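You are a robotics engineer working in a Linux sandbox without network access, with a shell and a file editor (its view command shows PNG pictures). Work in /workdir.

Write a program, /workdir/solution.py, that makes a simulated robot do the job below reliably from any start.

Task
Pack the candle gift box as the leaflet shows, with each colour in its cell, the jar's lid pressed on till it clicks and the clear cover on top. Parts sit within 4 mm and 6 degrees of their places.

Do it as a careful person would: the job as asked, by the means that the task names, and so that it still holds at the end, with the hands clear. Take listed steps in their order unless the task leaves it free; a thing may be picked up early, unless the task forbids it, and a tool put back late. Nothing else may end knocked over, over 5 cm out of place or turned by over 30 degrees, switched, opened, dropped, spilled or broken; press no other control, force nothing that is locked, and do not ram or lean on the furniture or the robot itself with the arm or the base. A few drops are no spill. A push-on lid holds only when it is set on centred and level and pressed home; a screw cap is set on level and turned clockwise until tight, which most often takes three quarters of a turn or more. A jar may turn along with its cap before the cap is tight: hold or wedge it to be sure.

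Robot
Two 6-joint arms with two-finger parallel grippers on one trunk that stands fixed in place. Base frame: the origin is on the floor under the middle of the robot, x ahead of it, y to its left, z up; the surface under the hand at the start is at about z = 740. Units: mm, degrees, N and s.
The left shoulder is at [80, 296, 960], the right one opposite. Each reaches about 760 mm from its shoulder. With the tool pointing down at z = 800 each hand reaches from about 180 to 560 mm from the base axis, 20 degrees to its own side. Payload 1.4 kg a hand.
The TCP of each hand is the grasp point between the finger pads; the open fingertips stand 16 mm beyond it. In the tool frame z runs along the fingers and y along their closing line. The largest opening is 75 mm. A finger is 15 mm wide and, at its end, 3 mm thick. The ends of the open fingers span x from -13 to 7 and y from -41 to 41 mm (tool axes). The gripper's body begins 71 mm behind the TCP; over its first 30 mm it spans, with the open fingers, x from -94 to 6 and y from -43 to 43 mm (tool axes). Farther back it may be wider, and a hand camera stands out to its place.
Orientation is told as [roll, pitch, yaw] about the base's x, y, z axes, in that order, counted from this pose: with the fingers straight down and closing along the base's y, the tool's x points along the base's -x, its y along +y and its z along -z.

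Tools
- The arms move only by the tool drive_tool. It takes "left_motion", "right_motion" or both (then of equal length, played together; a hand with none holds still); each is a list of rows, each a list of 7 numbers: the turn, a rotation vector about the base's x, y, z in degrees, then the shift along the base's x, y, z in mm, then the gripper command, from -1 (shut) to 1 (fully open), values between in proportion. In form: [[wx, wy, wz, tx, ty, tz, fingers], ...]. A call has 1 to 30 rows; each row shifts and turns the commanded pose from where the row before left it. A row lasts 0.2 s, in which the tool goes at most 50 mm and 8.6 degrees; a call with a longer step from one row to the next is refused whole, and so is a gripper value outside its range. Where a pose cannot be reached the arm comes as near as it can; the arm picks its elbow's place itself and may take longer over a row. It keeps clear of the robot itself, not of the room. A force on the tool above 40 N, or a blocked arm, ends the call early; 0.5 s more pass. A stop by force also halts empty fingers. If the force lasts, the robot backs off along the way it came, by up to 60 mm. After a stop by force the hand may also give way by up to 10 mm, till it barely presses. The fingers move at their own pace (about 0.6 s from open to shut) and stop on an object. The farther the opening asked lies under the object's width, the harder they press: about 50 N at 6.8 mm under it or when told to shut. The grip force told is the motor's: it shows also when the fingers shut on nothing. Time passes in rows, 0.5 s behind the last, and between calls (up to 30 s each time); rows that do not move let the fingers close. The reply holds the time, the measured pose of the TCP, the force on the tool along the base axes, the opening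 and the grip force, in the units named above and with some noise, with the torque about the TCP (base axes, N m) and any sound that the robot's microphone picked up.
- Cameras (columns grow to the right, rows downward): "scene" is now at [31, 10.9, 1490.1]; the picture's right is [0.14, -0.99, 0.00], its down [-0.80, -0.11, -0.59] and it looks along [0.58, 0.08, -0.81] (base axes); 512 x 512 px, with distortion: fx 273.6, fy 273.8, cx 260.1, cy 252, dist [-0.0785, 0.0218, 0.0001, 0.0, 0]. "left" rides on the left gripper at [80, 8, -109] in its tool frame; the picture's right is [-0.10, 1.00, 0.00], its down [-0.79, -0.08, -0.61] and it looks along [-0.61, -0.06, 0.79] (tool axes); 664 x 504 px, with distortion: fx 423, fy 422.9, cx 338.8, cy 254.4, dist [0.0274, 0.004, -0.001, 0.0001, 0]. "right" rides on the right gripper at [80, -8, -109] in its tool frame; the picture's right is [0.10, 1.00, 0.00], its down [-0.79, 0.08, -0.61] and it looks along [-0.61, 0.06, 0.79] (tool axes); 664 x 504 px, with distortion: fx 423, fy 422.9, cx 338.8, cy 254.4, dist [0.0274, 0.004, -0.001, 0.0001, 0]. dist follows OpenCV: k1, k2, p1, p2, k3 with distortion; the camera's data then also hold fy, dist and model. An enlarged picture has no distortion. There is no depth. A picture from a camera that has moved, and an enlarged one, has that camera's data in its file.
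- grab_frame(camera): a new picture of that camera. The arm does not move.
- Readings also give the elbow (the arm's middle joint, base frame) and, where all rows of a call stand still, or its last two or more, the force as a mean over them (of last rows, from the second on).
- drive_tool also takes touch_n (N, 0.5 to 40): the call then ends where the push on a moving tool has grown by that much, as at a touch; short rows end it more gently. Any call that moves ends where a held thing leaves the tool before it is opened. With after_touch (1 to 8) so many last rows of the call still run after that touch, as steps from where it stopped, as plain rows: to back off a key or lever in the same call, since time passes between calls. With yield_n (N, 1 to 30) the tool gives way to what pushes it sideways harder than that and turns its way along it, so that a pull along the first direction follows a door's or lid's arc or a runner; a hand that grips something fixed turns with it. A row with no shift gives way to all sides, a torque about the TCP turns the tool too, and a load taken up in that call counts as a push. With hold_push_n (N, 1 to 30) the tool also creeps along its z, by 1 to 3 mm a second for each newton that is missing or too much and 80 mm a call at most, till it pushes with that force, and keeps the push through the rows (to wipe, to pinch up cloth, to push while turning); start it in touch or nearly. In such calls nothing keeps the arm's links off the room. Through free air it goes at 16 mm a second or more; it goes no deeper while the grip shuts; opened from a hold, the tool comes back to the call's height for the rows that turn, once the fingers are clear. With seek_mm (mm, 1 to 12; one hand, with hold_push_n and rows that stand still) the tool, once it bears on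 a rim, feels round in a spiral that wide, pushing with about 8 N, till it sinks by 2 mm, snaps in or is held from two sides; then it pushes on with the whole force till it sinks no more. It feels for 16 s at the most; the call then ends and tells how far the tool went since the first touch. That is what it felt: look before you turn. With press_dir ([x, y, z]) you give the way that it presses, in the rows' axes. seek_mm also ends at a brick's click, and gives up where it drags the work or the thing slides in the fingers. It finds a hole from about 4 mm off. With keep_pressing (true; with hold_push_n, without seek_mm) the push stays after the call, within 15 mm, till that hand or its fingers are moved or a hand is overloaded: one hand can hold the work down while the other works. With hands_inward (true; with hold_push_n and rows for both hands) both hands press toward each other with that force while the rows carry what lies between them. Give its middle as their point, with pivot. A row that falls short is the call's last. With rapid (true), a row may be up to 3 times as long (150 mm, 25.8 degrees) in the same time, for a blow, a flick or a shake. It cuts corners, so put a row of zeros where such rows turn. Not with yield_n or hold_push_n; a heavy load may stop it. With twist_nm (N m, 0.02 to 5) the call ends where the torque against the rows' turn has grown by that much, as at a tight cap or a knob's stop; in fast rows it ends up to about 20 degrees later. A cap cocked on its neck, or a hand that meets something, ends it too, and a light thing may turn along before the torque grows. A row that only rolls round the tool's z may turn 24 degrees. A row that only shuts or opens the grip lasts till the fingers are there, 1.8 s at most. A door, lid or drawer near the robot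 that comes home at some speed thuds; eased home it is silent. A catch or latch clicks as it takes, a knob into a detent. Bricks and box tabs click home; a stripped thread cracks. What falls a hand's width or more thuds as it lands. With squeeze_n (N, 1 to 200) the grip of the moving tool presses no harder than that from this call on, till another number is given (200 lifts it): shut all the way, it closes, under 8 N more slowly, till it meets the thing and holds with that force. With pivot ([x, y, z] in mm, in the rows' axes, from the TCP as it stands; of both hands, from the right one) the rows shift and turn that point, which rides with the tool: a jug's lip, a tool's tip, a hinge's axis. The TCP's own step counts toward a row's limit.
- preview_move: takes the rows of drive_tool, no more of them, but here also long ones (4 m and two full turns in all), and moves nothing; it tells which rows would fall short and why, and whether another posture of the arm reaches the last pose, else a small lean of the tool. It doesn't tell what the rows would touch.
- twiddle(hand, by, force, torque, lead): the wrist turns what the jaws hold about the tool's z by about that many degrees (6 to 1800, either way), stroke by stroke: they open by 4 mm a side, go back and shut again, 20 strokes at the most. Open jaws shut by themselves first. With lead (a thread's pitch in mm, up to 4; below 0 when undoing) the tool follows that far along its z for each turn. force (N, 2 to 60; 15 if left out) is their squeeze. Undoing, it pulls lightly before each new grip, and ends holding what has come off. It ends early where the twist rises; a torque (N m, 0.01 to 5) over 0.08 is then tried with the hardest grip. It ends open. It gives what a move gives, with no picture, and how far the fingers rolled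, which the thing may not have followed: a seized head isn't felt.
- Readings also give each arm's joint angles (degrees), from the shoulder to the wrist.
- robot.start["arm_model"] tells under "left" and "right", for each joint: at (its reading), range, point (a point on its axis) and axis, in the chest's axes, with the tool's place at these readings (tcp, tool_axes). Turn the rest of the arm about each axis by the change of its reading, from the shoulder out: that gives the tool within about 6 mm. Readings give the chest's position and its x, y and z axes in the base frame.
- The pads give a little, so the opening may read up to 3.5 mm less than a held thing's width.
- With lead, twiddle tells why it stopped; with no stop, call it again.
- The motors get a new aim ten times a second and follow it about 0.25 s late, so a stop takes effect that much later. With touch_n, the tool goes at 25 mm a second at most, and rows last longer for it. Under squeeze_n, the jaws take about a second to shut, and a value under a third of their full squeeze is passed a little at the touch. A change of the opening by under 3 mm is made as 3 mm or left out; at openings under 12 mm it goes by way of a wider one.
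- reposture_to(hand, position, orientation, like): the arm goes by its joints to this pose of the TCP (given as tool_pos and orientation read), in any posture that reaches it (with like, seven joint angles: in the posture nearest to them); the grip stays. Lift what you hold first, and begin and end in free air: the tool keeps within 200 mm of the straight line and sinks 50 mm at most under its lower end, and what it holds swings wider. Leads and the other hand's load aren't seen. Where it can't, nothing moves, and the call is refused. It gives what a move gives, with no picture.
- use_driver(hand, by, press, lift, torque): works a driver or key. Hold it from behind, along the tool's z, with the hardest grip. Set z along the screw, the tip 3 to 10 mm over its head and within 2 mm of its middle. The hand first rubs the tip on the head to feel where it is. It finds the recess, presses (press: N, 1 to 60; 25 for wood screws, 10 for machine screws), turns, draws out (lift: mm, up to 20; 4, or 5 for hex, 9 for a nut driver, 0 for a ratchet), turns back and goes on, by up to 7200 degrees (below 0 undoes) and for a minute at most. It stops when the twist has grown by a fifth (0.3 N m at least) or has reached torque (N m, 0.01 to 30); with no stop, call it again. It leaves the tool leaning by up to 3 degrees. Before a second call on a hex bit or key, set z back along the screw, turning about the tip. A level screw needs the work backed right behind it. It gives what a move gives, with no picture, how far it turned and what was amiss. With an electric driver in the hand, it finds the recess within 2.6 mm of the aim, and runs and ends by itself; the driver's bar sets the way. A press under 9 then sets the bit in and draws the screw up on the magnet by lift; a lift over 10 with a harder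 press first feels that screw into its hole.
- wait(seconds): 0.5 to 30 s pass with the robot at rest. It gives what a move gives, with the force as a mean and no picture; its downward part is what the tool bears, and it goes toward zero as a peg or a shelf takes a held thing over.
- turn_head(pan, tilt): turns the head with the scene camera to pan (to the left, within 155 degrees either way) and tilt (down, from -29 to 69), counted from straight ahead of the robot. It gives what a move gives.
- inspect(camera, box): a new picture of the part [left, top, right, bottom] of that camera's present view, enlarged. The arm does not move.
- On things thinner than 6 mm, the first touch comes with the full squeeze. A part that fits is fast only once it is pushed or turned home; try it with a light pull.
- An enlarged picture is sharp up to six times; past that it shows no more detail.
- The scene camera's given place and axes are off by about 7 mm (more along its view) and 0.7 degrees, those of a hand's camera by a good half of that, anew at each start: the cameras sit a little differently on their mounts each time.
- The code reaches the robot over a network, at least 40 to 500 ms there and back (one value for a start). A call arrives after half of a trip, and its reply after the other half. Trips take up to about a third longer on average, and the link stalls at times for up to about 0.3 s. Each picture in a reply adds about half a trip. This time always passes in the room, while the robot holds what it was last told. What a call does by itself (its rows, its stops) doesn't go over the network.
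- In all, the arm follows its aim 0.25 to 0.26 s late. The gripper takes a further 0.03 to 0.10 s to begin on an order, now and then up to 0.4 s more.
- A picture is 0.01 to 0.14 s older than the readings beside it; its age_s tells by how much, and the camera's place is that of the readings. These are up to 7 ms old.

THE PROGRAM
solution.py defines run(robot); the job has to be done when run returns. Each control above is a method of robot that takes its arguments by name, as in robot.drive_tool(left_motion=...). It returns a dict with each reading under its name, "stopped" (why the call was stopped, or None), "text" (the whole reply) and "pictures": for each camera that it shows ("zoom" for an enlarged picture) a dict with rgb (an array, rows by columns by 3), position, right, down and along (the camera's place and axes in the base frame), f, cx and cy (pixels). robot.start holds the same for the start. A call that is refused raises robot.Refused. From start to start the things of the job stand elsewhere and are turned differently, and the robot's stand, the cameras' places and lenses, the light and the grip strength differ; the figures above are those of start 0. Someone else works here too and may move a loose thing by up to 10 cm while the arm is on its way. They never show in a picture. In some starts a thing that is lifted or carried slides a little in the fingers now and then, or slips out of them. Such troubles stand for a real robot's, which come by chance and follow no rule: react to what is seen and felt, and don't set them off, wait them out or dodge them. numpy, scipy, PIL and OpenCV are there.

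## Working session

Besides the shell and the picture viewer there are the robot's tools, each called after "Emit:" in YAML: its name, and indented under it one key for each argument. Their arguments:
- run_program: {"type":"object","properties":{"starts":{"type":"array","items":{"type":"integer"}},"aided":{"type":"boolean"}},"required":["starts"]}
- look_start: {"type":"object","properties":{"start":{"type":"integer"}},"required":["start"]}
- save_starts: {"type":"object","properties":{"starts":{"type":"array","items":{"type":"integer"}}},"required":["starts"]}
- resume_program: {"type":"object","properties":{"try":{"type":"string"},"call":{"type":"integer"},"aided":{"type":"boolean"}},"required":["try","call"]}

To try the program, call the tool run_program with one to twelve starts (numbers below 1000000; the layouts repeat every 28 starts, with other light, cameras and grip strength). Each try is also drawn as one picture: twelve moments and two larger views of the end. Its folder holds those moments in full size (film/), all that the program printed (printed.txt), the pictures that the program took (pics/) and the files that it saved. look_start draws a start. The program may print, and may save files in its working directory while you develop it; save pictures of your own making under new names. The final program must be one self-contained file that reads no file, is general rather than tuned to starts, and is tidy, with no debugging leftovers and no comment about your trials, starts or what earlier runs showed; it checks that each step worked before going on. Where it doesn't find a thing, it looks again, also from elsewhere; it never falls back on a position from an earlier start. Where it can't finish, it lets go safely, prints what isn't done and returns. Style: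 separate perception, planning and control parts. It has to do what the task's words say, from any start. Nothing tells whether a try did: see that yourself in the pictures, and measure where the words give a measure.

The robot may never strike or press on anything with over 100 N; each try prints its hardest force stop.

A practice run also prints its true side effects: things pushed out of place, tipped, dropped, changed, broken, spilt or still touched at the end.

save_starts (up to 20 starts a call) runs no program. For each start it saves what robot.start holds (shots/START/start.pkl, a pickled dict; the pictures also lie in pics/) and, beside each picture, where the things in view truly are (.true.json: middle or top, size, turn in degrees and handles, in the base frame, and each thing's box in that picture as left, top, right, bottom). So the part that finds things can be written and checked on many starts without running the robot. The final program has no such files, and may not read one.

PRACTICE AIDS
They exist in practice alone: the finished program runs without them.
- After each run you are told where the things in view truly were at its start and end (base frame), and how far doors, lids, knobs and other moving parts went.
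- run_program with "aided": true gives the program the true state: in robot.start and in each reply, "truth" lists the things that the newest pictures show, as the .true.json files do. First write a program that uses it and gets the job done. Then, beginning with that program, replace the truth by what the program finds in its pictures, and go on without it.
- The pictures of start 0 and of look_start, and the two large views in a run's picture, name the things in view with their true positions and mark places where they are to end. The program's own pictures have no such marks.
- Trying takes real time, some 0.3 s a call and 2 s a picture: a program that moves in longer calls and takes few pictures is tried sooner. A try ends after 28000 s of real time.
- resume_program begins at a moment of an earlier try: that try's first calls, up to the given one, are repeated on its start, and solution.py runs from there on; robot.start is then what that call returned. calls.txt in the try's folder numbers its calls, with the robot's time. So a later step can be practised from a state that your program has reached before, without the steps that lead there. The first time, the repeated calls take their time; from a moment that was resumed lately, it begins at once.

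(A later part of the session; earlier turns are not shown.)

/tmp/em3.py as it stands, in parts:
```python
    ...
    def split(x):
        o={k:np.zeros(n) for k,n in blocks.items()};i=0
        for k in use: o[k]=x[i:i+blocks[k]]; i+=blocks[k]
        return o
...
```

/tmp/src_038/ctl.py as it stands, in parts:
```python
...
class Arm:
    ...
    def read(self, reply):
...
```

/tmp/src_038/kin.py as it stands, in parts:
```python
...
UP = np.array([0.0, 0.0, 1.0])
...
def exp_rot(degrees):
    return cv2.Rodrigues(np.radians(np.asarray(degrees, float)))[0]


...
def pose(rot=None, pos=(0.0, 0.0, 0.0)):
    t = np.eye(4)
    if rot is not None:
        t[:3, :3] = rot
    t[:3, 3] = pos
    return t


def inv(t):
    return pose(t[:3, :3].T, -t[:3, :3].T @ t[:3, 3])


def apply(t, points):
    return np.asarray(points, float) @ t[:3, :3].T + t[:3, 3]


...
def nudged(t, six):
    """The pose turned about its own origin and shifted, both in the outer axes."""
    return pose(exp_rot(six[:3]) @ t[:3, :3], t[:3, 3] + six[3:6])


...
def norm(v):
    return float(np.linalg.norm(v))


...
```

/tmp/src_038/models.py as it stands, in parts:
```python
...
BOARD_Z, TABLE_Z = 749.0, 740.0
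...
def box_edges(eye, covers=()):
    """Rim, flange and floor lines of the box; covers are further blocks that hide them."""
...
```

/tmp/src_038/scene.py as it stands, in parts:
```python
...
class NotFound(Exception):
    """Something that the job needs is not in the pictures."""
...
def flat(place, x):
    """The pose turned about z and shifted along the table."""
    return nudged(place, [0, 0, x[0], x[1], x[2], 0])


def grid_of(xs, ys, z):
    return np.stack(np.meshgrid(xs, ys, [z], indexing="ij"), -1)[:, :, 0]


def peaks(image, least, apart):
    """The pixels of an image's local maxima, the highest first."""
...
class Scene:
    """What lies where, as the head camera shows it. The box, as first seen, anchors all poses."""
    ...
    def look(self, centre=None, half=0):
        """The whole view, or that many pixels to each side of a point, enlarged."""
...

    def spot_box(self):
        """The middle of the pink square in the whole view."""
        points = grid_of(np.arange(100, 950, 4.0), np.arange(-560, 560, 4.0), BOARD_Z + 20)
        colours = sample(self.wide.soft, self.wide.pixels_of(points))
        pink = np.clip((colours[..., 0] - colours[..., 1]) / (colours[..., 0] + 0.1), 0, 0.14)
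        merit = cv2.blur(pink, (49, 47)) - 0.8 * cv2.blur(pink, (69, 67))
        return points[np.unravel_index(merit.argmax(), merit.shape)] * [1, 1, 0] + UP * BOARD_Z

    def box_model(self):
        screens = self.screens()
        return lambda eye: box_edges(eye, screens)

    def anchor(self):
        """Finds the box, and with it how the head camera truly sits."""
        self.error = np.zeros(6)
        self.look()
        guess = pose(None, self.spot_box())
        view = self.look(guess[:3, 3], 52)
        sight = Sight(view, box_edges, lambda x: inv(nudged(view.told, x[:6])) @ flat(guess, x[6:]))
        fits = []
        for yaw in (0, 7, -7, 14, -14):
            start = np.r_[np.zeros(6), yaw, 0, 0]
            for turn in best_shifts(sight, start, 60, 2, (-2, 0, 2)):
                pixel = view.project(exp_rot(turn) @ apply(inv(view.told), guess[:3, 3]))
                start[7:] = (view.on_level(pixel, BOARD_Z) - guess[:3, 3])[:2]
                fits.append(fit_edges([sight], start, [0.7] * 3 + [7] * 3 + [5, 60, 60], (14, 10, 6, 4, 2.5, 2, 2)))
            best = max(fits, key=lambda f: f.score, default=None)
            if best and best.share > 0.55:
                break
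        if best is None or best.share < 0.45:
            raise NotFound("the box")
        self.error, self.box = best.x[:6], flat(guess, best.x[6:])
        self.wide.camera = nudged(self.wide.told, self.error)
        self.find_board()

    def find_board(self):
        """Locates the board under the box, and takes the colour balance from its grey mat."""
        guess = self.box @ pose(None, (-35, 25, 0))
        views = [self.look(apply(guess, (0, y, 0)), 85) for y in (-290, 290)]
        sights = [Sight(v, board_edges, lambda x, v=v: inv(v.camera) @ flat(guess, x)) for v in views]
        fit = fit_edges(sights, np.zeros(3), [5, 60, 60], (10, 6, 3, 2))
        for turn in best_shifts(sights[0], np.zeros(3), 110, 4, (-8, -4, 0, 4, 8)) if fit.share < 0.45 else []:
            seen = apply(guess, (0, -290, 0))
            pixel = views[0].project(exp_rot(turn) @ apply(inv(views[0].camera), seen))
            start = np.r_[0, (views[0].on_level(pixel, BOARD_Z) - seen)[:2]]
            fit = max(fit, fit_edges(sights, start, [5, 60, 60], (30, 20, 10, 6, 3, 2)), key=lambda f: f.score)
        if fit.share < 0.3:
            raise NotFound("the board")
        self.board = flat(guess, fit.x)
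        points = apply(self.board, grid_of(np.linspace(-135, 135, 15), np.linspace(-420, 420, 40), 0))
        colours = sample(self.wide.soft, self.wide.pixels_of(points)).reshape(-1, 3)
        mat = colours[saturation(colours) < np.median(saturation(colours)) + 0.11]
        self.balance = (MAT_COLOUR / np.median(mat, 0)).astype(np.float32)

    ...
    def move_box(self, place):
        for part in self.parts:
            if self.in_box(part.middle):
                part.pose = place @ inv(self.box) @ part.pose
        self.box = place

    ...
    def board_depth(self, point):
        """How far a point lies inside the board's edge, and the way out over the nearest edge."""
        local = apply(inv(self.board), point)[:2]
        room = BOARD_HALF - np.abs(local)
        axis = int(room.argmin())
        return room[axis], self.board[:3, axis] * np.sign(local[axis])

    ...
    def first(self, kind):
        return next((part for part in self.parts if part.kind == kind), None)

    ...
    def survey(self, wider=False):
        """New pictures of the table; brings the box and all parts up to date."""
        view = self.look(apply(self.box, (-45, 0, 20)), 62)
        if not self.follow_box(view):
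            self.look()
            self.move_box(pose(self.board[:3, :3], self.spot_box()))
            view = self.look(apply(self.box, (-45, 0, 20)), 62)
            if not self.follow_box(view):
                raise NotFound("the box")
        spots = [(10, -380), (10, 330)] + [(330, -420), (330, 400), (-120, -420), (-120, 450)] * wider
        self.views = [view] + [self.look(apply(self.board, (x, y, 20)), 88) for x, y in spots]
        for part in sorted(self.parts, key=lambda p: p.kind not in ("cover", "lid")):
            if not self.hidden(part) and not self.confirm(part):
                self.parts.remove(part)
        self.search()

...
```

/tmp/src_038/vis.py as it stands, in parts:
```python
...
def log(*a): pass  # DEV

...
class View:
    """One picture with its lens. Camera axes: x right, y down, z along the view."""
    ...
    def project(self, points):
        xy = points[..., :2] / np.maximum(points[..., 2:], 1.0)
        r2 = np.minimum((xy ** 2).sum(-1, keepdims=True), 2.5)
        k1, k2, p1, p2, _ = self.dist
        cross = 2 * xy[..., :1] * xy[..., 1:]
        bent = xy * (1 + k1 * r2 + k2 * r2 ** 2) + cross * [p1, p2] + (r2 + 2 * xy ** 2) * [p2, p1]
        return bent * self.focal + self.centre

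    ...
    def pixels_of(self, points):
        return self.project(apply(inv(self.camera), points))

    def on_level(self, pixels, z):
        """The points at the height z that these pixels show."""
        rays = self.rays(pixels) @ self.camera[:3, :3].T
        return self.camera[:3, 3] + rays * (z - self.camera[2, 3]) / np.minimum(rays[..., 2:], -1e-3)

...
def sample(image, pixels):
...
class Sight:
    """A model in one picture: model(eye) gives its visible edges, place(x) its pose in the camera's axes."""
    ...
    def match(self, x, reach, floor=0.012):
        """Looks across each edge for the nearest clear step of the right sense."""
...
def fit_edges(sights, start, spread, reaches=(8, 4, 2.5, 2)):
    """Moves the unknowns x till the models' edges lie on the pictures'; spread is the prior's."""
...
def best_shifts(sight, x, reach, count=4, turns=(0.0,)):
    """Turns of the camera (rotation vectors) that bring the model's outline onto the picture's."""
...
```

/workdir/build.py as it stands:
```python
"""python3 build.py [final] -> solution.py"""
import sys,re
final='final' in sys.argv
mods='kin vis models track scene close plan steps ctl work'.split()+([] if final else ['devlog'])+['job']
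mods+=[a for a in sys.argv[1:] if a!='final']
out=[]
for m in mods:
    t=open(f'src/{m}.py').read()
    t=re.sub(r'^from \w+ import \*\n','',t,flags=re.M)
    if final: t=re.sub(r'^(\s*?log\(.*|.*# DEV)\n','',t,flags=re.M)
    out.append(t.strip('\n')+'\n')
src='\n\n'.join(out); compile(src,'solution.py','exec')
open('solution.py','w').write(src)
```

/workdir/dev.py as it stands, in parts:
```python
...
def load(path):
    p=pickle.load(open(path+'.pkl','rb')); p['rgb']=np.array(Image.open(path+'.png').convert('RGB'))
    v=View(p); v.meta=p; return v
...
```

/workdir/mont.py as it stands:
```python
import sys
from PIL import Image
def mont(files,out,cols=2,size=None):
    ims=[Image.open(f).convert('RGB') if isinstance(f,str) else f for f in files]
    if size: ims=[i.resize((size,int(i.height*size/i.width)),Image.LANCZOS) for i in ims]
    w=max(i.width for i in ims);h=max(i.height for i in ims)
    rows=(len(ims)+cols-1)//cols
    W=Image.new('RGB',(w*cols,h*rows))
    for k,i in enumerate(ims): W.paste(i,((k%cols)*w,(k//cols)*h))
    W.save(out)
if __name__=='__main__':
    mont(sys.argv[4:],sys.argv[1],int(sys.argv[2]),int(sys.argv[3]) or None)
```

View /tmp/m.png

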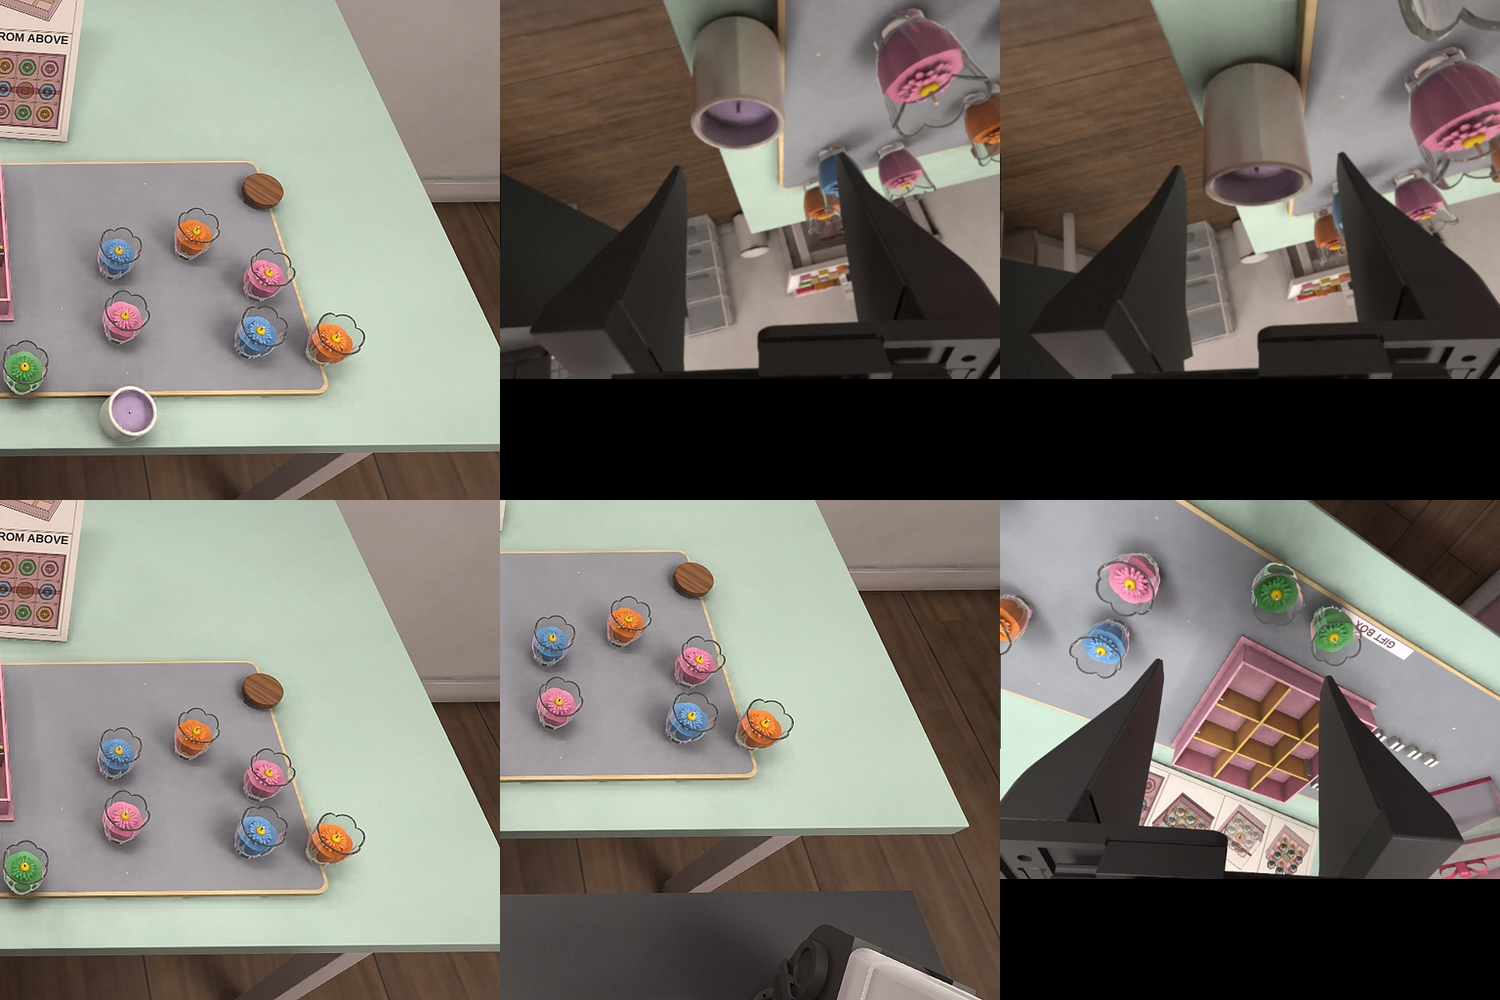

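```bash
cd /workdir; ls runs/038_start101/film; python3 - <<'E'
from PIL import Image
import glob
from mont import mont
fs=sorted(glob.glob('runs/038_start101/film/*.png'))
ims=[Image.open(f).convert('RGB').crop((60,200,500,512)).resize((704,500),Image.LANCZOS) for f in (fs[1],fs[-1])]
ims+= [Image.open('runs/038_start101/pics/%s.png'%n).convert('RGB').resize((659,500)) for n in ('221_left','232_right')]
mont(ims,'/tmp/m.png',2)
E
cat > /tmp/slips.py <<'E'
import re,glob,sys,numpy as np
def vec(s): return np.array([float(v) for v in s.split()])
n=0; edge=0
for f in sorted(glob.glob('/workdir/runs/0[23]*_start*/log.txt')):
    r=int(f.split('/')[3][:3])
    if r not in (21,22,23,27,30,31,32): continue
    for blk in open(f).read().split('\nLEG ')[1:]:
        L=blk.split('\n'); m=re.match(r'\d+ (\w+ tulip|jar|lid|closed jar) (\w+) cost \d+ \[(.*?)\] -> \[(.*?)\] \[(.*?)\]',L[0])
        if not m: continue
        n+=1
        t=[l for l in L if l.startswith('TROUBLE')]
        if t and ('left the tool' in t[0] or 'slipped' in t[0] or 'caught' in t[0]):
            g=[l for l in L if 'gripped' in l]
            sv=[l.strip() for l in L if l.strip().startswith(m[1]+' [')]
            print(f[14:26],m[1],m[2],vec(m[3]).round(),'z',vec(m[5]),g and g[0].strip()[8:],'|',sv[-1][len(m[1]):-10] if sv else None)
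print(n)
E
python3 /tmp/slips.py
```

```text
00_0s.png
01_28s.png
02_72s.png
03_107s.png
04_152s.png
05_217s.png
06_306s.png
07_435s.png
08_606s.png
09_710s.png
10_833s.png
11_955s.png
021_start1/l green tulip right [ 516. -426.  776.] z [ 0.25 -0.18 -0.95] 41.8 [-0.17 -0.22  0.43  0.26 -0.68  1.3 ] |  [  79.23 -392.82   -0.06] tilt 0.0 yaw 10.6 
021_start1/l orange tulip right [ 321. -272.  776.] z [ 0.15  0.08 -0.98] 41.7 [ 0.09 -0.19  0.06  0.85 -0.42  0.51] |  [-120.31 -236.35   -0.01] tilt 0.1 yaw 12.1 
021_start11/ blue tulip right [558. -94. 776.] z [ 0.42 -0.01 -0.91] 42.0 [-0.26  0.15 -0.12 -1.06  0.88 -0.83] |  [  22.01 -164.86    0.04] tilt 0.1 yaw 37.4 
021_start12/ pink tulip right [ 363. -187.  776.] z [ 0.28  0.13 -0.95] 41.8 [ 0.03 -0.05 -0.45  0.46 -0.1   0.33] |  [-180.55 -133.12    0.  ] tilt 0.0 yaw 3.6 
021_start12/ green tulip right [ 450. -335.  776.] z [ 0.31 -0.04 -0.95] 41.8 [ 0.13  0.22 -0.29 -0.53 -0.13 -0.54] |  [-106.99 -281.94   -0.  ] tilt 0.1 yaw 32.7 
021_start19/ pink tulip left [411. -67. 776.] z [ 0.08 -0.3  -0.95] 41.8 [ 0.14  0.35 -0.03 -1.02 -0.43 -0.19] |  [-140.46 -121.84    0.05] tilt 0.1 yaw 0.5 
021_start2/l orange tulip right [ 514. -354.  776.] z [ 0.16  0.07 -0.98] 41.9 [ 0.24 -0.03 -0.31  0.92 -0.56  0.32] |  [  26.41 -356.85   -0.02] tilt 0.1 yaw 9.3 
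022_start10/ pink tulip right [ 367. -358.  776.] z [ 0.42 -0.03 -0.91] 41.8 [-0.18 -0.05 -0.64 -0.37  0.54  1.28] | None
022_start11/ orange tulip left [390. -30. 776.] z [ 0.17 -0.49 -0.86] 42.0 [-0.15 -0.3   0.46 -0.47  1.16 -0.62] |  [-152.02  -99.54    0.03] tilt 0.1 yaw 62.9 
022_start12/ blue tulip right [ 700. -367.  760.] z [ 0.68 -0.02 -0.73] 40.0 [-0.3  -2.58 -0.18  4.7  -0.33  6.38] |  [ 218.9  -311.62    7.66] tilt 84.2 yaw -142.7 
022_start13/ orange tulip right [ 501. -370.  760.] z [ 0.09  0.56 -0.82] 41.6 [ 0.14  0.24 -0.53 -0.88  0.24 -0.59] |  [  38.66 -459.88    7.55] tilt 83.5 yaw -29.7 
022_start18/ jar left [ 353. -131.  773.] z [ 0.27 -0.33 -0.91] 45.6 [ 0.08  0.04 -0.23 -0.23  0.17 -0.79] |  [ -65.26 -250.12    0.13] tilt 0.2 yaw -0.4 
022_start7/l orange tulip right [ 576. -359.  776.] z [ 0.49  0.35 -0.8 ] 41.9 [-0.12  0.19 -0.31 -0.94  0.62 -0.24] |  [  29.84 -333.87    0.03] tilt 0.1 yaw 23.0 
022_start7/l blue tulip right [ 456. -324.  776.] z [ 0.3   0.07 -0.95] 41.8 [ 0.01 -0.04 -0.09  0.32  0.89 -0.02] |  [ -90.57 -293.04    0.03] tilt 0.1 yaw -3.3 
023_start47/ orange tulip right [ 520. -297.  776.] z [ 0.31  0.01 -0.95] 42.0 [-0.17  0.12  0.08 -0.34 -0.21 -0.31] |  [  -6.08 -375.79   -0.  ] tilt 0.1 yaw 48.2 
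027_start39/ blue tulip left [ 364. -240.  776.] z [ 0.55 -0.4  -0.73] 41.6 [ 0.57  0.65  0.43 -0.84  0.5  -0.75] |  [-168.05 -316.      0.02] tilt 0.0 yaw -18.1 
027_start42/ blue tulip right [ 476. -246.  776.] z [ 0.27  0.15 -0.95] 41.8 [ 0.15  0.19 -0.21 -0.67  1.1  -0.91] |  [   3.51 -144.67    0.05] tilt 0.1 yaw 18.0 
030_start50/ pink tulip right [504.  63. 781.] z [ 0.34  0.39 -0.86] 41.8 [-0.1  -0.24  0.54  0.1   0.17  1.31] |  [ 61.03 -51.2    4.99] tilt 0.0 yaw 1.2 
030_start52/ orange tulip right [ 515. -341.  776.] z [ 0.3  -0.06 -0.95] 0.0 [-0.3  -0.65 -0.49  0.3  -1.68 -4.3 ] |  [  64.33 -270.03   16.86] tilt 83.5 yaw -29.8 
031_start67/ orange tulip left [386. -53. 776.] z [ 0.33 -0.4  -0.86] 41.8 [-0.36 -0.49 -0.37 -0.9  -0.04  0.22] |  [-145.83 -127.52    0.03] tilt 0.2 yaw 26.7 
032_start69/ green tulip right [ 529. -200.  776.] z [ 0.66  0.18 -0.73] 41.8 [-0.03 -0.25 -0.08 -0.95  0.01  0.51] |  [  65.97 -298.35   18.65] tilt 88.2 yaw 16.2 
032_start76/ jar right [ 493. -187.  773.] z [ 0.49  0.17 -0.86] 45.4 [-0.04  0.33 -0.11 -0.65  0.85  0.22] |  [ -34.13 -251.01    0.08] tilt 0.2 yaw 0.7 
032_start76/ green tulip left [471.  62. 781.] z [ 0.2  -0.24 -0.95] 41.9 [ 0.01 -0.16 -0.39  0.19  0.41  0.12] |  [-58.52   0.36   4.99] tilt 0.0 yaw 0.8 
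1047
```

View /tmp/m.png

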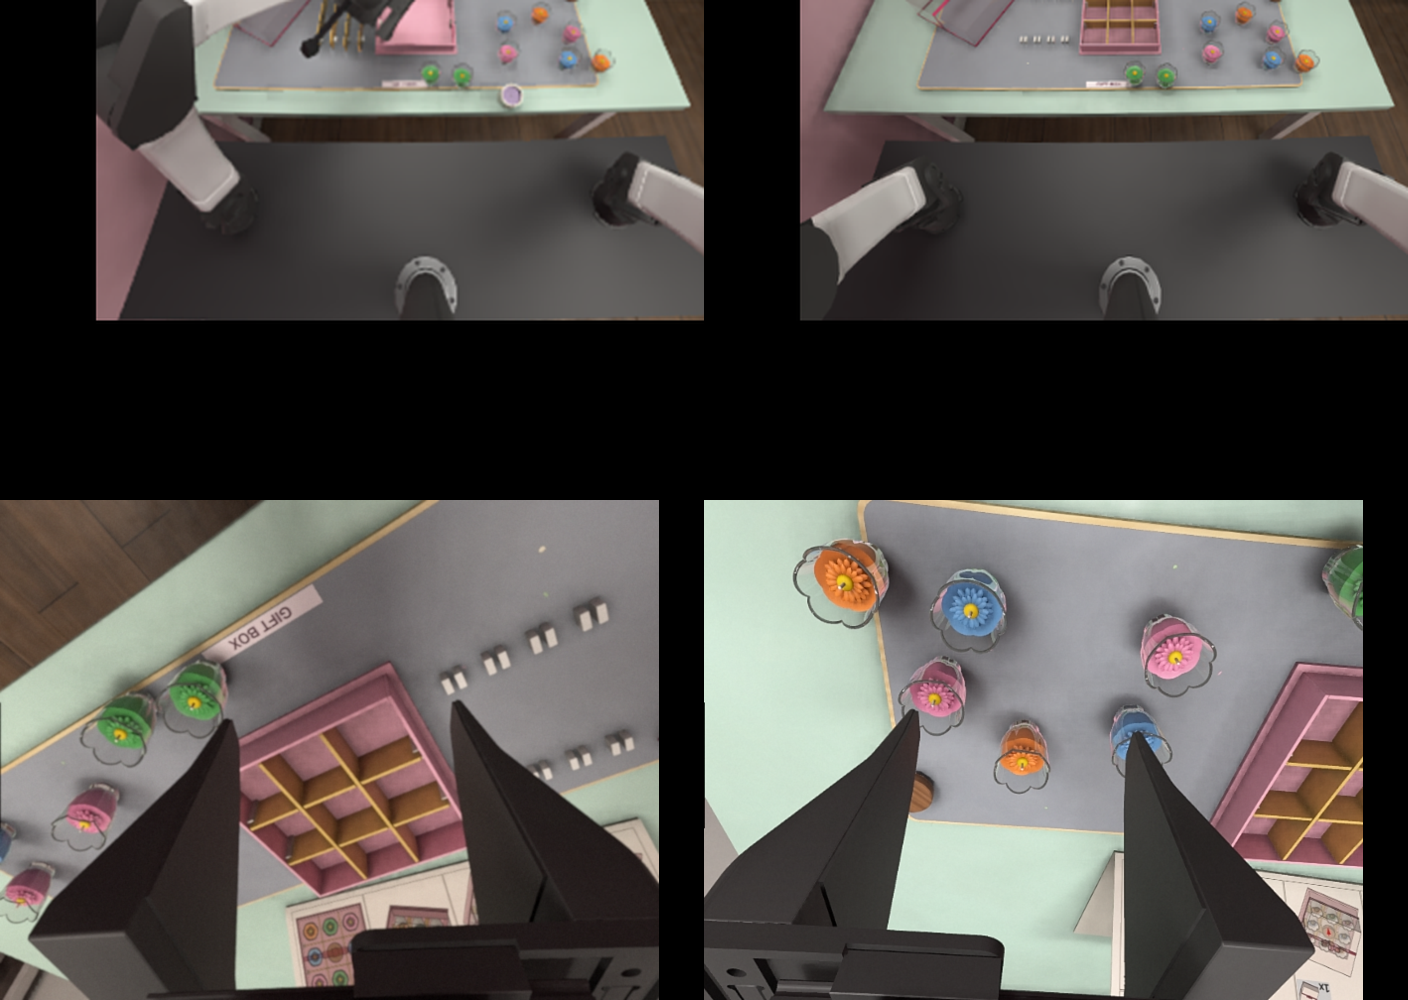

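```bash
cd /workdir; python3 /tmp/repcov.py '038_start10[2-9]' '038_start11?' '038_start159' | grep -E "runs| by " | cut -c1-110; cmp solution.py /tmp/final_038.py && cmp solution.py runs/038_start113/solution.py && echo "solution.py is the file that ran"; grep -n -i -E "truth|open\(|pickle|# DEV|\blog\(|start [0-9]|trial[^s_]|debug" solution.py | head; head -22 solution.py; python3 - <<'E'
from PIL import Image
import glob,os
from mont import mont
ims=[]
for s in (159,102,105,106,107,108,109,110,111,112,113):
    fs=sorted(glob.glob(f'runs/038_start{s}/pics/*_zoom.png'),key=lambda f:int(os.path.basename(f).split('_')[0]))
    ims.append(Image.open(fs[-3]).convert('RGB').crop((96,60,416,380)))
mont(ims,'/tmp/m.png',4)
E
```

```text
solution.py is the file that ran
"""Packs the candle gift box as its leaflet shows: dividers, jar, lid, tulips by colour, clear cover.

Perception fits edge models of the box, the leaflet and the parts to the pictures (Scene, Load), and
learns from the box where each hand truly is (HandTracker). Planning chooses the next open place, the
hand, the grasp and a free way (next_leg, Planner, route). Control drives the soft joints (Arm) and
carries out one pick and place (Worker). Job surveys the table after every move, and goes on from what
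it sees, until all parts are measured in their places.

Units are mm, degrees and N; a pose is a 4 by 4 matrix in the base frame unless another is named.
"""
import contextlib
import copy
import itertools
import math
from collections import namedtuple

import numpy as np
import cv2
from scipy.spatial.transform import Rotation

# ---------------------------------------------------------------- geometry helpers
multiprocessing.pool.RemoteTraceback: 
"""
Traceback (most recent call last):
  File "/tmp/repcov.py", line 13, in one
    r=R(); sc=S.Scene(r); sc.anchor(); sc.find_leaflet(); sc.read_leaflet()
                          ~~~~~~~~~^^
  File "/workdir/src/scene.py", line 135, in anchor
    raise NotFound("the box")
scene.NotFound: the box cannot be found
"""

The above exception was the direct cause of the following exception:

Traceback (most recent call last):
  File "/tmp/repcov.py", line 36, in <module>
    for o in Pool(2).map(one,sorted(sum([glob.glob('runs/'+a) for a in sys.argv[1:]],[]))): print(o,end='')
             ~~~~~~~~~~~^^^^^^^^^^^^^^^^^^^^^^^^^^^^^^^^^^^^^^^^^^^^^^^^^^^^^^^^^^^^^^^^^^
scene.NotFound: the box cannot be found
```

View /tmp/m.png

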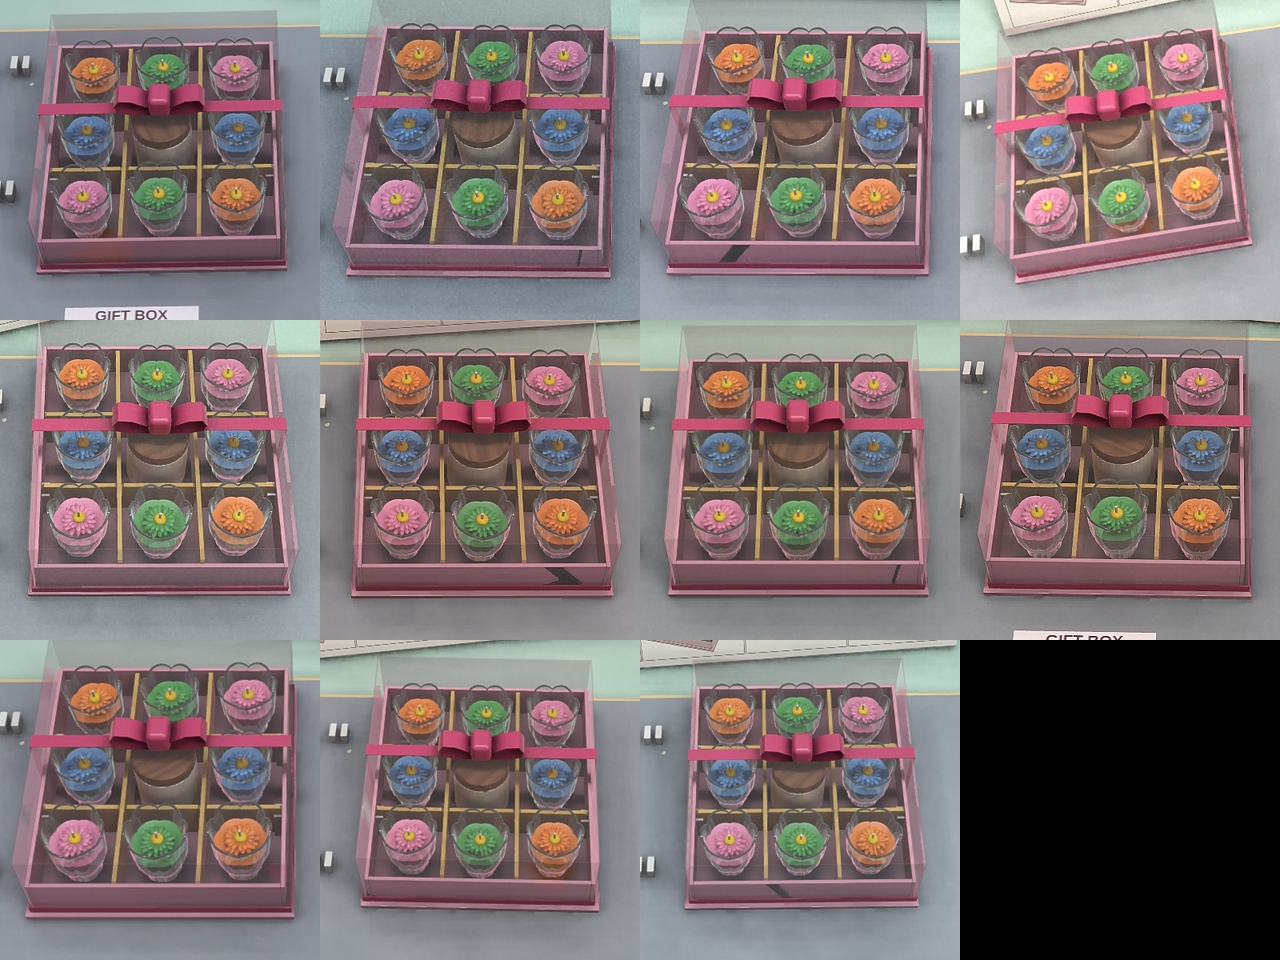

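```bash
cd /workdir; for d in runs/038_start* runs/037_start*; do echo -n "$(basename $d): head $(grep -c turn_head $d/calls.txt) stops $(( $(grep -c reposture $d/calls.txt) - 2 )); "; done; echo; grep -c turn_head runs/03[0-3]_start*/calls.txt | grep -v ":1$"; ls runs/038_start106/pics | grep -v json | sort -n | head -20 | tr '\n' ' '; P=runs/038_start106/pics; python3 mont.py /tmp/m.png 3 420 $(ls $P/*.png | grep -v 000_ | sort -t/ -k4 -n | head -6)
```

```text
038_start101: head 1 stops 1; 038_start102: head 1 stops 0; 038_start105: head 1 stops 0; 038_start106: head 4 stops 0; 038_start107: head 1 stops 0; 038_start108: head 1 stops 0; 038_start109: head 1 stops 0; 038_start110: head 1 stops 0; 038_start111: head 1 stops 0; 038_start112: head 1 stops 0; 038_start113: head 1 stops 0; 038_start159: head 1 stops 1; 037_start100: head 1 stops 1; 037_start104: head 1 stops 0; 037_start131: head 1 stops 0; 037_start87: head 1 stops 0; 037_start90: head 1 stops 2; 037_start92: head 1 stops 0; 037_start93: head 1 stops 0; 037_start94: head 1 stops 2; 037_start95: head 1 stops 0; 037_start97: head 1 stops 0; 037_start98: head 1 stops 1; 037_start99: head 1 stops 0; 
000_left.png 000_right.png 000_scene.png 007_scene.png 008_zoom.png 010_scene.png 011_zoom.png 013_scene.png 014_zoom.png 016_scene.png 017_zoom.png 018_zoom.png 019_zoom.png 020_zoom.png 021_zoom.png 022_zoom.png 023_zoom.png 025_zoom.png 026_zoom.png 027_zoom.png 
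```

View /tmp/m.png

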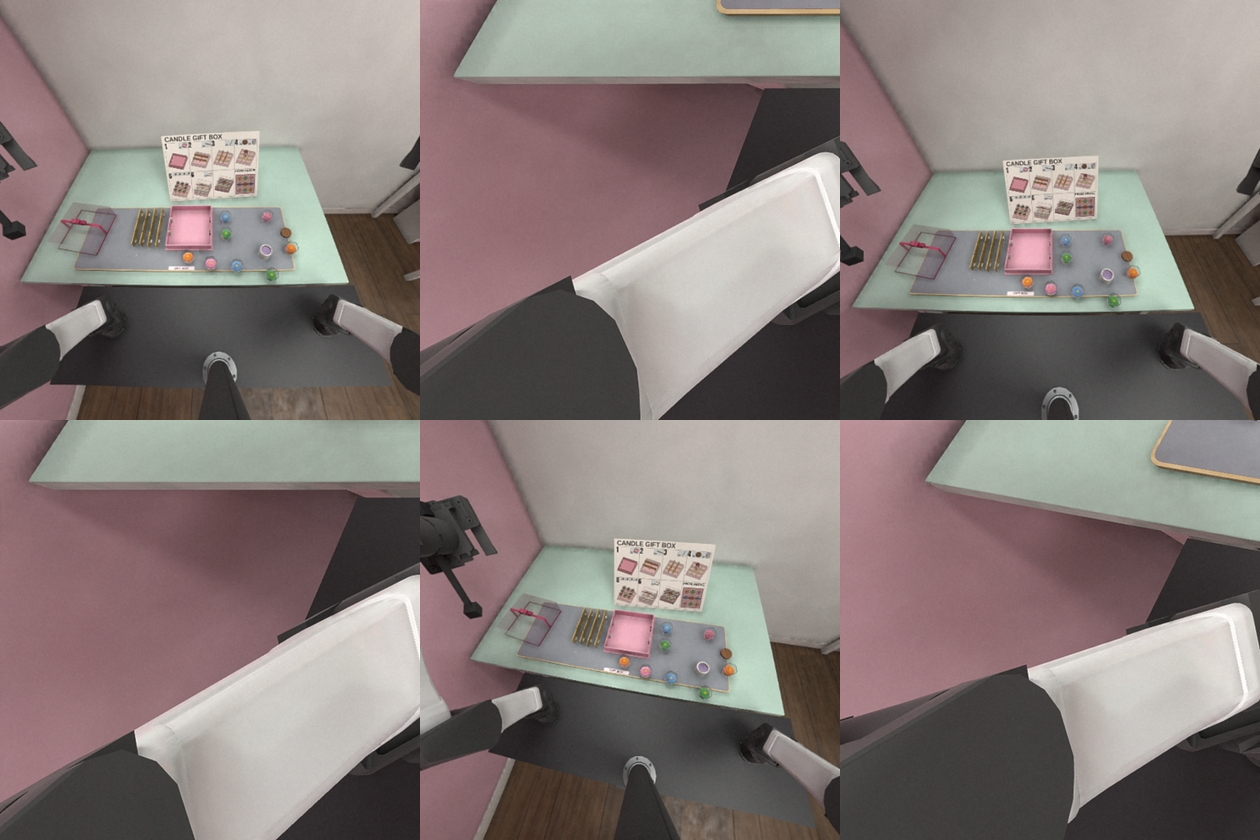

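```bash
cd /workdir; cat > /tmp/spot.py <<'E'
import sys,json; sys.path.insert(0,'/workdir')
from dev import *
import scene as S
def views():
    for d in sorted(glob.glob('runs/0[23]*_start*')):
        if int(d[5:8])<21: continue
        fs=sorted(glob.glob(d+'/pics/*_scene.png'),key=lambda f:int(os.path.basename(f).split('_')[0]))
        for f in fs[1:5]:
            p=json.load(open(f[:-4]+'.json')); p['rgb']=np.array(Image.open(f).convert('RGB')); yield f,View(p)
def pinkmap(v):
    points = S.grid_of(np.arange(100, 950, 4.0), np.arange(-560, 560, 4.0), BOARD_Z + 20)
    colours = sample(v.soft, v.pixels_of(points))
    return points,np.clip((colours[..., 0] - colours[..., 1]) / (colours[..., 0] + 0.1), 0, 0.14)
def old(p): return cv2.blur(p,(49,47))-0.8*cv2.blur(p,(69,67))
def new(p):
    edge=dict(borderType=cv2.BORDER_CONSTANT)
    return cv2.blur(p,(49,47),**edge)-cv2.blur(p,(69,67),borderType=cv2.BORDER_REPLICATE)
if __name__=='__main__':
  res={'old':[],'new':[]}
  for f,v in views():
    pts,p=pinkmap(v)
    for name,fn in (('old',old),('new',new)):
        m=fn(p); pk=S.peaks(m,0,30)[:4]; P=[(m[r,c],pts[r,c,:2]) for c,r in pk]
        good=[a for a,x in P if 400<x[0]<620 and -70<x[1]<150]; bad=[(a,x) for a,x in P if not(400<x[0]<620 and -70<x[1]<150)]
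        res[name].append((bad[0][0]/good[0] if good and bad else 0 if good else 9,f[5:19],bad and bad[0][1]))
  for k,r in res.items():
    r.sort(key=lambda x:-x[0]); print(k,len(r),[('%.2f'%a,b,c) for a,b,c in r[:8]])
E
python3 /tmp/spot.py
```

```text
old 151 [('9.00', '021_start16/pi', array([436., -96.])), ('9.00', '022_start15/pi', array([456., -88.])), ('9.00', '023_start43/pi', array([460., -76.])), ('9.00', '023_start44/pi', array([440., -80.])), ('9.00', '027_start42/pi', array([492., -92.])), ('9.00', '032_start70/pi', array([496., -84.])), ('9.00', '033_start103/p', array([640.,  68.])), ('9.00', '033_start71/pi', array([432., -92.]))]
new 151 [('9.00', '021_start16/pi', array([436., -96.])), ('9.00', '022_start15/pi', array([456., -88.])), ('9.00', '023_start43/pi', array([460., -76.])), ('9.00', '023_start44/pi', array([440., -80.])), ('9.00', '027_start42/pi', array([492., -92.])), ('9.00', '032_start70/pi', array([496., -84.])), ('9.00', '033_start103/p', array([640.,  64.])), ('9.00', '033_start71/pi', array([432., -92.]))]
```

```bash
cd /workdir; sed -i 's/400<x\[0\]<620 and -70<x\[1\]<150/360<x[0]<680 and -130<x[1]<200/g' /tmp/spot.py; python3 /tmp/spot.py
```

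```text
old 151 [('1.02', '038_start106/p', array([100., 556.])), ('1.02', '038_start106/p', array([100., 552.])), ('1.01', '038_start106/p', array([100., 556.])), ('0.98', '030_start51/pi', array([100., 556.])), ('0.95', '038_start106/p', array([100., 556.])), ('0.92', '034_start6/pic', array([ 452., -560.])), ('0.92', '023_start29/pi', array([ 100., -552.])), ('0.91', '021_start6/pic', array([ 452., -556.]))]
new 151 [('0.85', '035_start20/pi', array([ 812., -144.])), ('0.85', '027_start20/pi', array([ 812., -144.])), ('0.80', '031_start64/pi', array([808., -16.])), ('0.77', '037_start90/pi', array([812.,  -8.])), ('0.75', '033_start88/pi', array([ 664., -188.])), ('0.72', '032_start81/pi', array([792., -36.])), ('0.72', '023_start47/pi', array([224., 244.])), ('0.72', '032_start82/pi', array([244., 248.]))]
```

```bash
cd /workdir; cat > /tmp/spot2.py <<'E'
import sys,json; sys.path.insert(0,'/workdir'); sys.path.insert(0,'/tmp')
from dev import *
import scene as S
from spot import old
def P(f):
    p=json.load(open(f[:-4]+'.json')); p['rgb']=np.array(Image.open(f).convert('RGB')); return p
def refs():
    out=[]
    for d in sorted(glob.glob('runs/0[23]*_start*')):
        if int(d[5:8])<21: continue
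        fs=sorted(glob.glob(d+'/pics/*.png'),key=lambda f:int(os.path.basename(f).split('_')[0]))
        fs=[f for f in fs if not os.path.basename(f).startswith('000') and ('zoom' in f or 'scene' in f)]
        class R:
            def grab_frame(s,camera): s.w.append(fs[0]); return {'pictures':{camera:P(fs.pop(0))}}
            def inspect(s,camera,box): return {'pictures':{'zoom':P(fs.pop(0))}}
        if not fs or 'scene' not in fs[0]: continue
        r=R(); r.w=[]; sc=S.Scene(r); sc.find_board=lambda:None
        for _ in range(4):
            try: sc.anchor(); break
            except S.NotFound: pass
        out+=[(w,sc.box[:2,3]) for w in r.w]
    return out
if not os.path.exists('/tmp/boxrefs.pkl'): pickle.dump(refs(),open('/tmp/boxrefs.pkl','wb'))
REF=pickle.load(open('/tmp/boxrefs.pkl','rb'))
points = S.grid_of(np.arange(100, 950, 4.0), np.arange(-560, 560, 4.0), BOARD_Z + 20)
C=[]
for f,b in REF:
    v=View(P(f)); C.append(sample(v.soft, v.pixels_of(points)))
rg=lambda c: np.clip((c[...,0]-c[...,1])/(c[...,0]+0.1),0,0.14)
def mg(top,w=0.5): return lambda c: np.clip((c@np.float32([1-w,-1,w]))/(c[...,0]+0.1),0,top)
ring=lambda k: lambda p: cv2.blur(p,(49,47))-k*cv2.blur(p,(69,67),borderType=cv2.BORDER_REPLICATE)
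for name,fp,fm in [('old',rg,old),('rg ring1',rg,ring(1))]+[('mg %.2f w%.2f k%.1f'%(t,w,k),mg(t,w),ring(k)) for t in (0.1,0.14) for w in (0.35,0.5) for k in (0.8,1.0)]:
    E=[];Q=[]
    for c,(f,b) in zip(C,REF):
        m=fm(fp(c)); pk=S.peaks(m,0,30)[:5]; A=[(m[r,cc],points[r,cc,:2]-b) for cc,r in pk]
        g=[a for a in A if norm(a[1])<90]; bad=[a[0] for a in A if norm(a[1])>=90]
        E.append(norm(g[0][1]) if g else 999); Q.append(bad[0]/g[0][0] if g and bad else 0)
    print(name,len(E),'offset p50/p95/max',np.percentile(E,[50,95,100]),'rival ratio p95/max',np.percentile(Q,[95,100]))
E
python3 /tmp/spot2.py
```

```text
old 150 offset p50/p95/max [ 9.67 33.9  48.08] rival ratio p95/max [0.9  1.02]
rg ring1 150 offset p50/p95/max [ 9.69 35.64 48.15] rival ratio p95/max [0.85 0.96]
mg 0.10 w0.35 k0.8 150 offset p50/p95/max [10.33 37.28 48.08] rival ratio p95/max [0.78 0.83]
mg 0.10 w0.35 k1.0 150 offset p50/p95/max [10.42 37.28 48.08] rival ratio p95/max [0.82 0.87]
mg 0.10 w0.50 k0.8 150 offset p50/p95/max [10.81 37.84 48.08] rival ratio p95/max [0.73 0.8 ]
mg 0.10 w0.50 k1.0 150 offset p50/p95/max [11.63 37.84 48.08] rival ratio p95/max [0.79 0.85]
mg 0.14 w0.35 k0.8 150 offset p50/p95/max [10.03 33.28 48.08] rival ratio p95/max [0.71 0.76]
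mg 0.14 w0.35 k1.0 150 offset p50/p95/max [10.   36.33 48.08] rival ratio p95/max [0.75 0.81]
mg 0.14 w0.50 k0.8 150 offset p50/p95/max [ 9.7  33.92 48.08] rival ratio p95/max [0.67 0.71]
mg 0.14 w0.50 k1.0 150 offset p50/p95/max [10.08 33.92 48.08] rival ratio p95/max [0.74 0.8 ]
```

```bash
cd /workdir; python3 - <<'E'
p='src/scene.py'; t=open(p).read()
a=t.index('    def spot_box(self):'); b=t.index('    def find_board(self):')
t=t[:a]+'''    def spot_box(self):
        """Where the box may be: the middles of pink patches of its size in the whole view, the likeliest first."""
        points = grid_of(np.arange(100, 950, 4.0), np.arange(-560, 560, 4.0), BOARD_Z + 20)
        colours = sample(self.wide.soft, self.wide.pixels_of(points))
        pink = np.clip(colours @ np.float32([0.5, -1, 0.5]) / (colours[..., 0] + 0.1), 0, 0.14)
        merit = cv2.blur(pink, (49, 47)) - 0.8 * cv2.blur(pink, (69, 67), borderType=cv2.BORDER_REPLICATE)
        return [points[row, column] - UP * 20 for column, row in peaks(merit, -1, 30)[:3]]

    def box_model(self):
        screens = self.screens()
        return lambda eye: box_edges(eye, screens)

    def fit_box(self, guess):
        """The best fit of the head camera's error and of the box's turn and shift from a guessed pose, or None."""
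        view = self.look(guess[:3, 3], 52)
        sight = Sight(view, box_edges, lambda x: inv(nudged(view.told, x[:6])) @ flat(guess, x[6:]))
        fits = []
        for yaw in (0, 7, -7, 14, -14):
            start = np.r_[np.zeros(6), yaw, 0, 0]
            for turn in best_shifts(sight, start, 60, 2, (-2, 0, 2)):
                pixel = view.project(exp_rot(turn) @ apply(inv(view.told), guess[:3, 3]))
                start[7:] = (view.on_level(pixel, BOARD_Z) - guess[:3, 3])[:2]
                fits.append(fit_edges([sight], start, [0.7] * 3 + [7] * 3 + [5, 60, 60], (14, 10, 6, 4, 2.5, 2, 2)))
            best = max(fits, key=lambda f: f.score, default=None)
            if best and best.share > 0.55:
                break
        return best

    def anchor(self):
        """Finds the box, and with it how the head camera truly sits."""
        self.error = np.zeros(6)
        self.look()
        for guess in [pose(None, spot) for spot in self.spot_box()]:
            fit = self.fit_box(guess)
            if fit and fit.share >= 0.45:
                self.error, self.box = fit.x[:6], flat(guess, fit.x[6:])
                self.wide.camera = nudged(self.wide.told, self.error)
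                return self.find_board()
        raise NotFound("the box")

'''+t[b:]
x='self.move_box(pose(self.board[:3, :3], self.spot_box()))'; assert t.count(x)==1
t=t.replace(x,'self.move_box(pose(self.board[:3, :3], self.spot_box()[0]))')
open(p,'w').write(t)
E
cat > /tmp/spot3.py <<'E'
import sys,json; sys.path.insert(0,'/workdir'); sys.path.insert(0,'/tmp')
from dev import *
import scene as S
from spot import old,pinkmap
REF=pickle.load(open('/tmp/boxrefs.pkl','rb'))
sc=S.Scene(None)
for what in ('first','packed'):
    N=[];O=[]
    for f,b in REF:
        p=json.load(open(f[:-4]+'.json')); d=f.split('/pics')[0]
        if what=='packed':
            if 'start106' in f or d[5:8] in('034','035','036'): continue
            f=sorted(glob.glob(d+'/film/*.png'))[-1]
        p['rgb']=np.array(Image.open(f).convert('RGB')); sc.wide=View(p)
        N.append((norm(sc.spot_box()[0][:2]-b),d[5:])); pts,pk=pinkmap(sc.wide); m=old(pk)
        O.append((norm(pts[np.unravel_index(m.argmax(),m.shape)][:2]-b),d[5:]))
    for n,R in (('new',N),('old',O)): print(what,n,len(R),'median %.0f'%np.median([r[0] for r in R]),'wrong',sum(r[0]>90 for r in R),[(int(a),b) for a,b in sorted(R)[::-1][:3]])
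E
python3 /tmp/spot3.py
```

```text
first new 150 median 10 wrong 0 [(48, '033_start103'), (48, '034_start103'), (48, '035_start103')]
first old 150 median 10 wrong 3 [(561, '038_start106'), (561, '038_start106'), (558, '038_start106')]
packed new 122 median 411 wrong 122 [(767, '023_start29'), (724, '033_start88'), (653, '021_start16')]
packed old 122 median 351 wrong 122 [(688, '022_start18'), (560, '032_start83'), (553, '037_start87')]
```

```bash
cd /workdir; python3 - <<'E'
from PIL import Image
import numpy as np
a=np.array(Image.open('runs/038_start101/film/11_955s.png').convert('RGB')); print(a.shape); c=np.flatnonzero(a.max((0,2))>0); r=np.flatnonzero(a.max((1,2))>0); print(c[0],c[-1],r[0],r[-1])
E
sed -i "s|p\['rgb'\]=np.array(Image.open(f).convert('RGB')); sc.wide|im=Image.open(f).convert('RGB'); w,h=im.size; p['rgb']=np.array(im.crop(((w-h)//2,0,(w+h)//2,h)).resize((512,512))); sc.wide|" /tmp/spot3.py; python3 /tmp/spot3.py
```

```text
(400, 640, 3)
120 519 0 399
first new 150 median 10 wrong 0 [(48, '033_start103'), (48, '034_start103'), (48, '035_start103')]
first old 150 median 10 wrong 3 [(561, '038_start106'), (561, '038_start106'), (558, '038_start106')]
packed new 122 median 25 wrong 33 [(669, '030_start51'), (659, '021_start12'), (658, '022_start12')]
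packed old 122 median 21 wrong 12 [(683, '023_start34'), (681, '032_start78'), (681, '021_start6')]
```

```bash
cd /workdir; python3 - <<'E'
p='src/scene.py'; t=open(p).read()
def sub(a,b):
    global t
    assert t.count(a)==1,(t.count(a),a); t=t.replace(a,b)
sub("peaks(merit, -1, 30)[:3]]","peaks(merit, -1, 30)]")
sub("for spot in self.spot_box()]:","for spot in self.spot_box()[:3]]:")
sub('''            self.move_box(pose(self.board[:3, :3], self.spot_box()[0]))
''','''            on_board = (spot for spot in self.spot_box() if self.board_depth(spot)[0] > 0)
            self.move_box(pose(self.board[:3, :3], next(on_board, self.box[:3, 3])))
''')
open(p,'w').write(t)
E
cat > /tmp/spot4.py <<'E'
import sys,json; sys.path.insert(0,'/workdir'); sys.path.insert(0,'/tmp')
from dev import *
import scene as S
REF=pickle.load(open('/tmp/boxrefs.pkl','rb'))
sc=S.Scene(None)
for k in (5,8,-1):
    N=[]
    for f,b in REF:
        p=json.load(open(f[:-4]+'.json')); d=f.split('/pics')[0]
        if 'start106' in f or d[5:8] in('034','035','036'): continue
        f=sorted(glob.glob(d+'/film/*.png'))[k]
        im=Image.open(f).convert('RGB'); w,h=im.size; p['rgb']=np.array(im.crop(((w-h)//2,0,(w+h)//2,h)).resize((512,512))); sc.wide=View(p)
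        sc.board=pose(None,(b[0]-35,b[1]+25,BOARD_Z))
        s=next((s for s in sc.spot_box() if sc.board_depth(s)[0]>0),np.zeros(3))
        N.append((norm(s[:2]-b),d[5:]))
    print(k,len(N),'median %.0f'%np.median([r[0] for r in N]),'wrong',sum(r[0]>90 for r in N),[(int(a),b) for a,b in sorted(N)[::-1][:4]])
E
python3 /tmp/spot4.py; python3 /tmp/spot3.py | head -1; python3 build.py final; python3 /tmp/lint.py; diff solution.py /tmp/final_038.py | grep -c '^[<>]'
```

```text
5 122 median 17 wrong 3 [(115, '027_start22'), (96, '023_start35'), (95, '021_start12'), (70, '027_start20')]
8 122 median 22 wrong 8 [(484, '030_start52'), (399, '032_start83'), (399, '033_start85'), (312, '021_start4')]
-1 122 median 20 wrong 1 [(91, '027_start22'), (87, '033_start103'), (68, '038_start110'), (65, '030_start54')]
first new 150 median 10 wrong 0 [(48, '033_start103'), (48, '034_start103'), (48, '035_start103')]
unused local board_edges eye
unused local leaflet_edges eye
unused def run
attrs never read set()
undefined set()
2679 lines; >120: 0 >130: 0 max 120
[]
36
```

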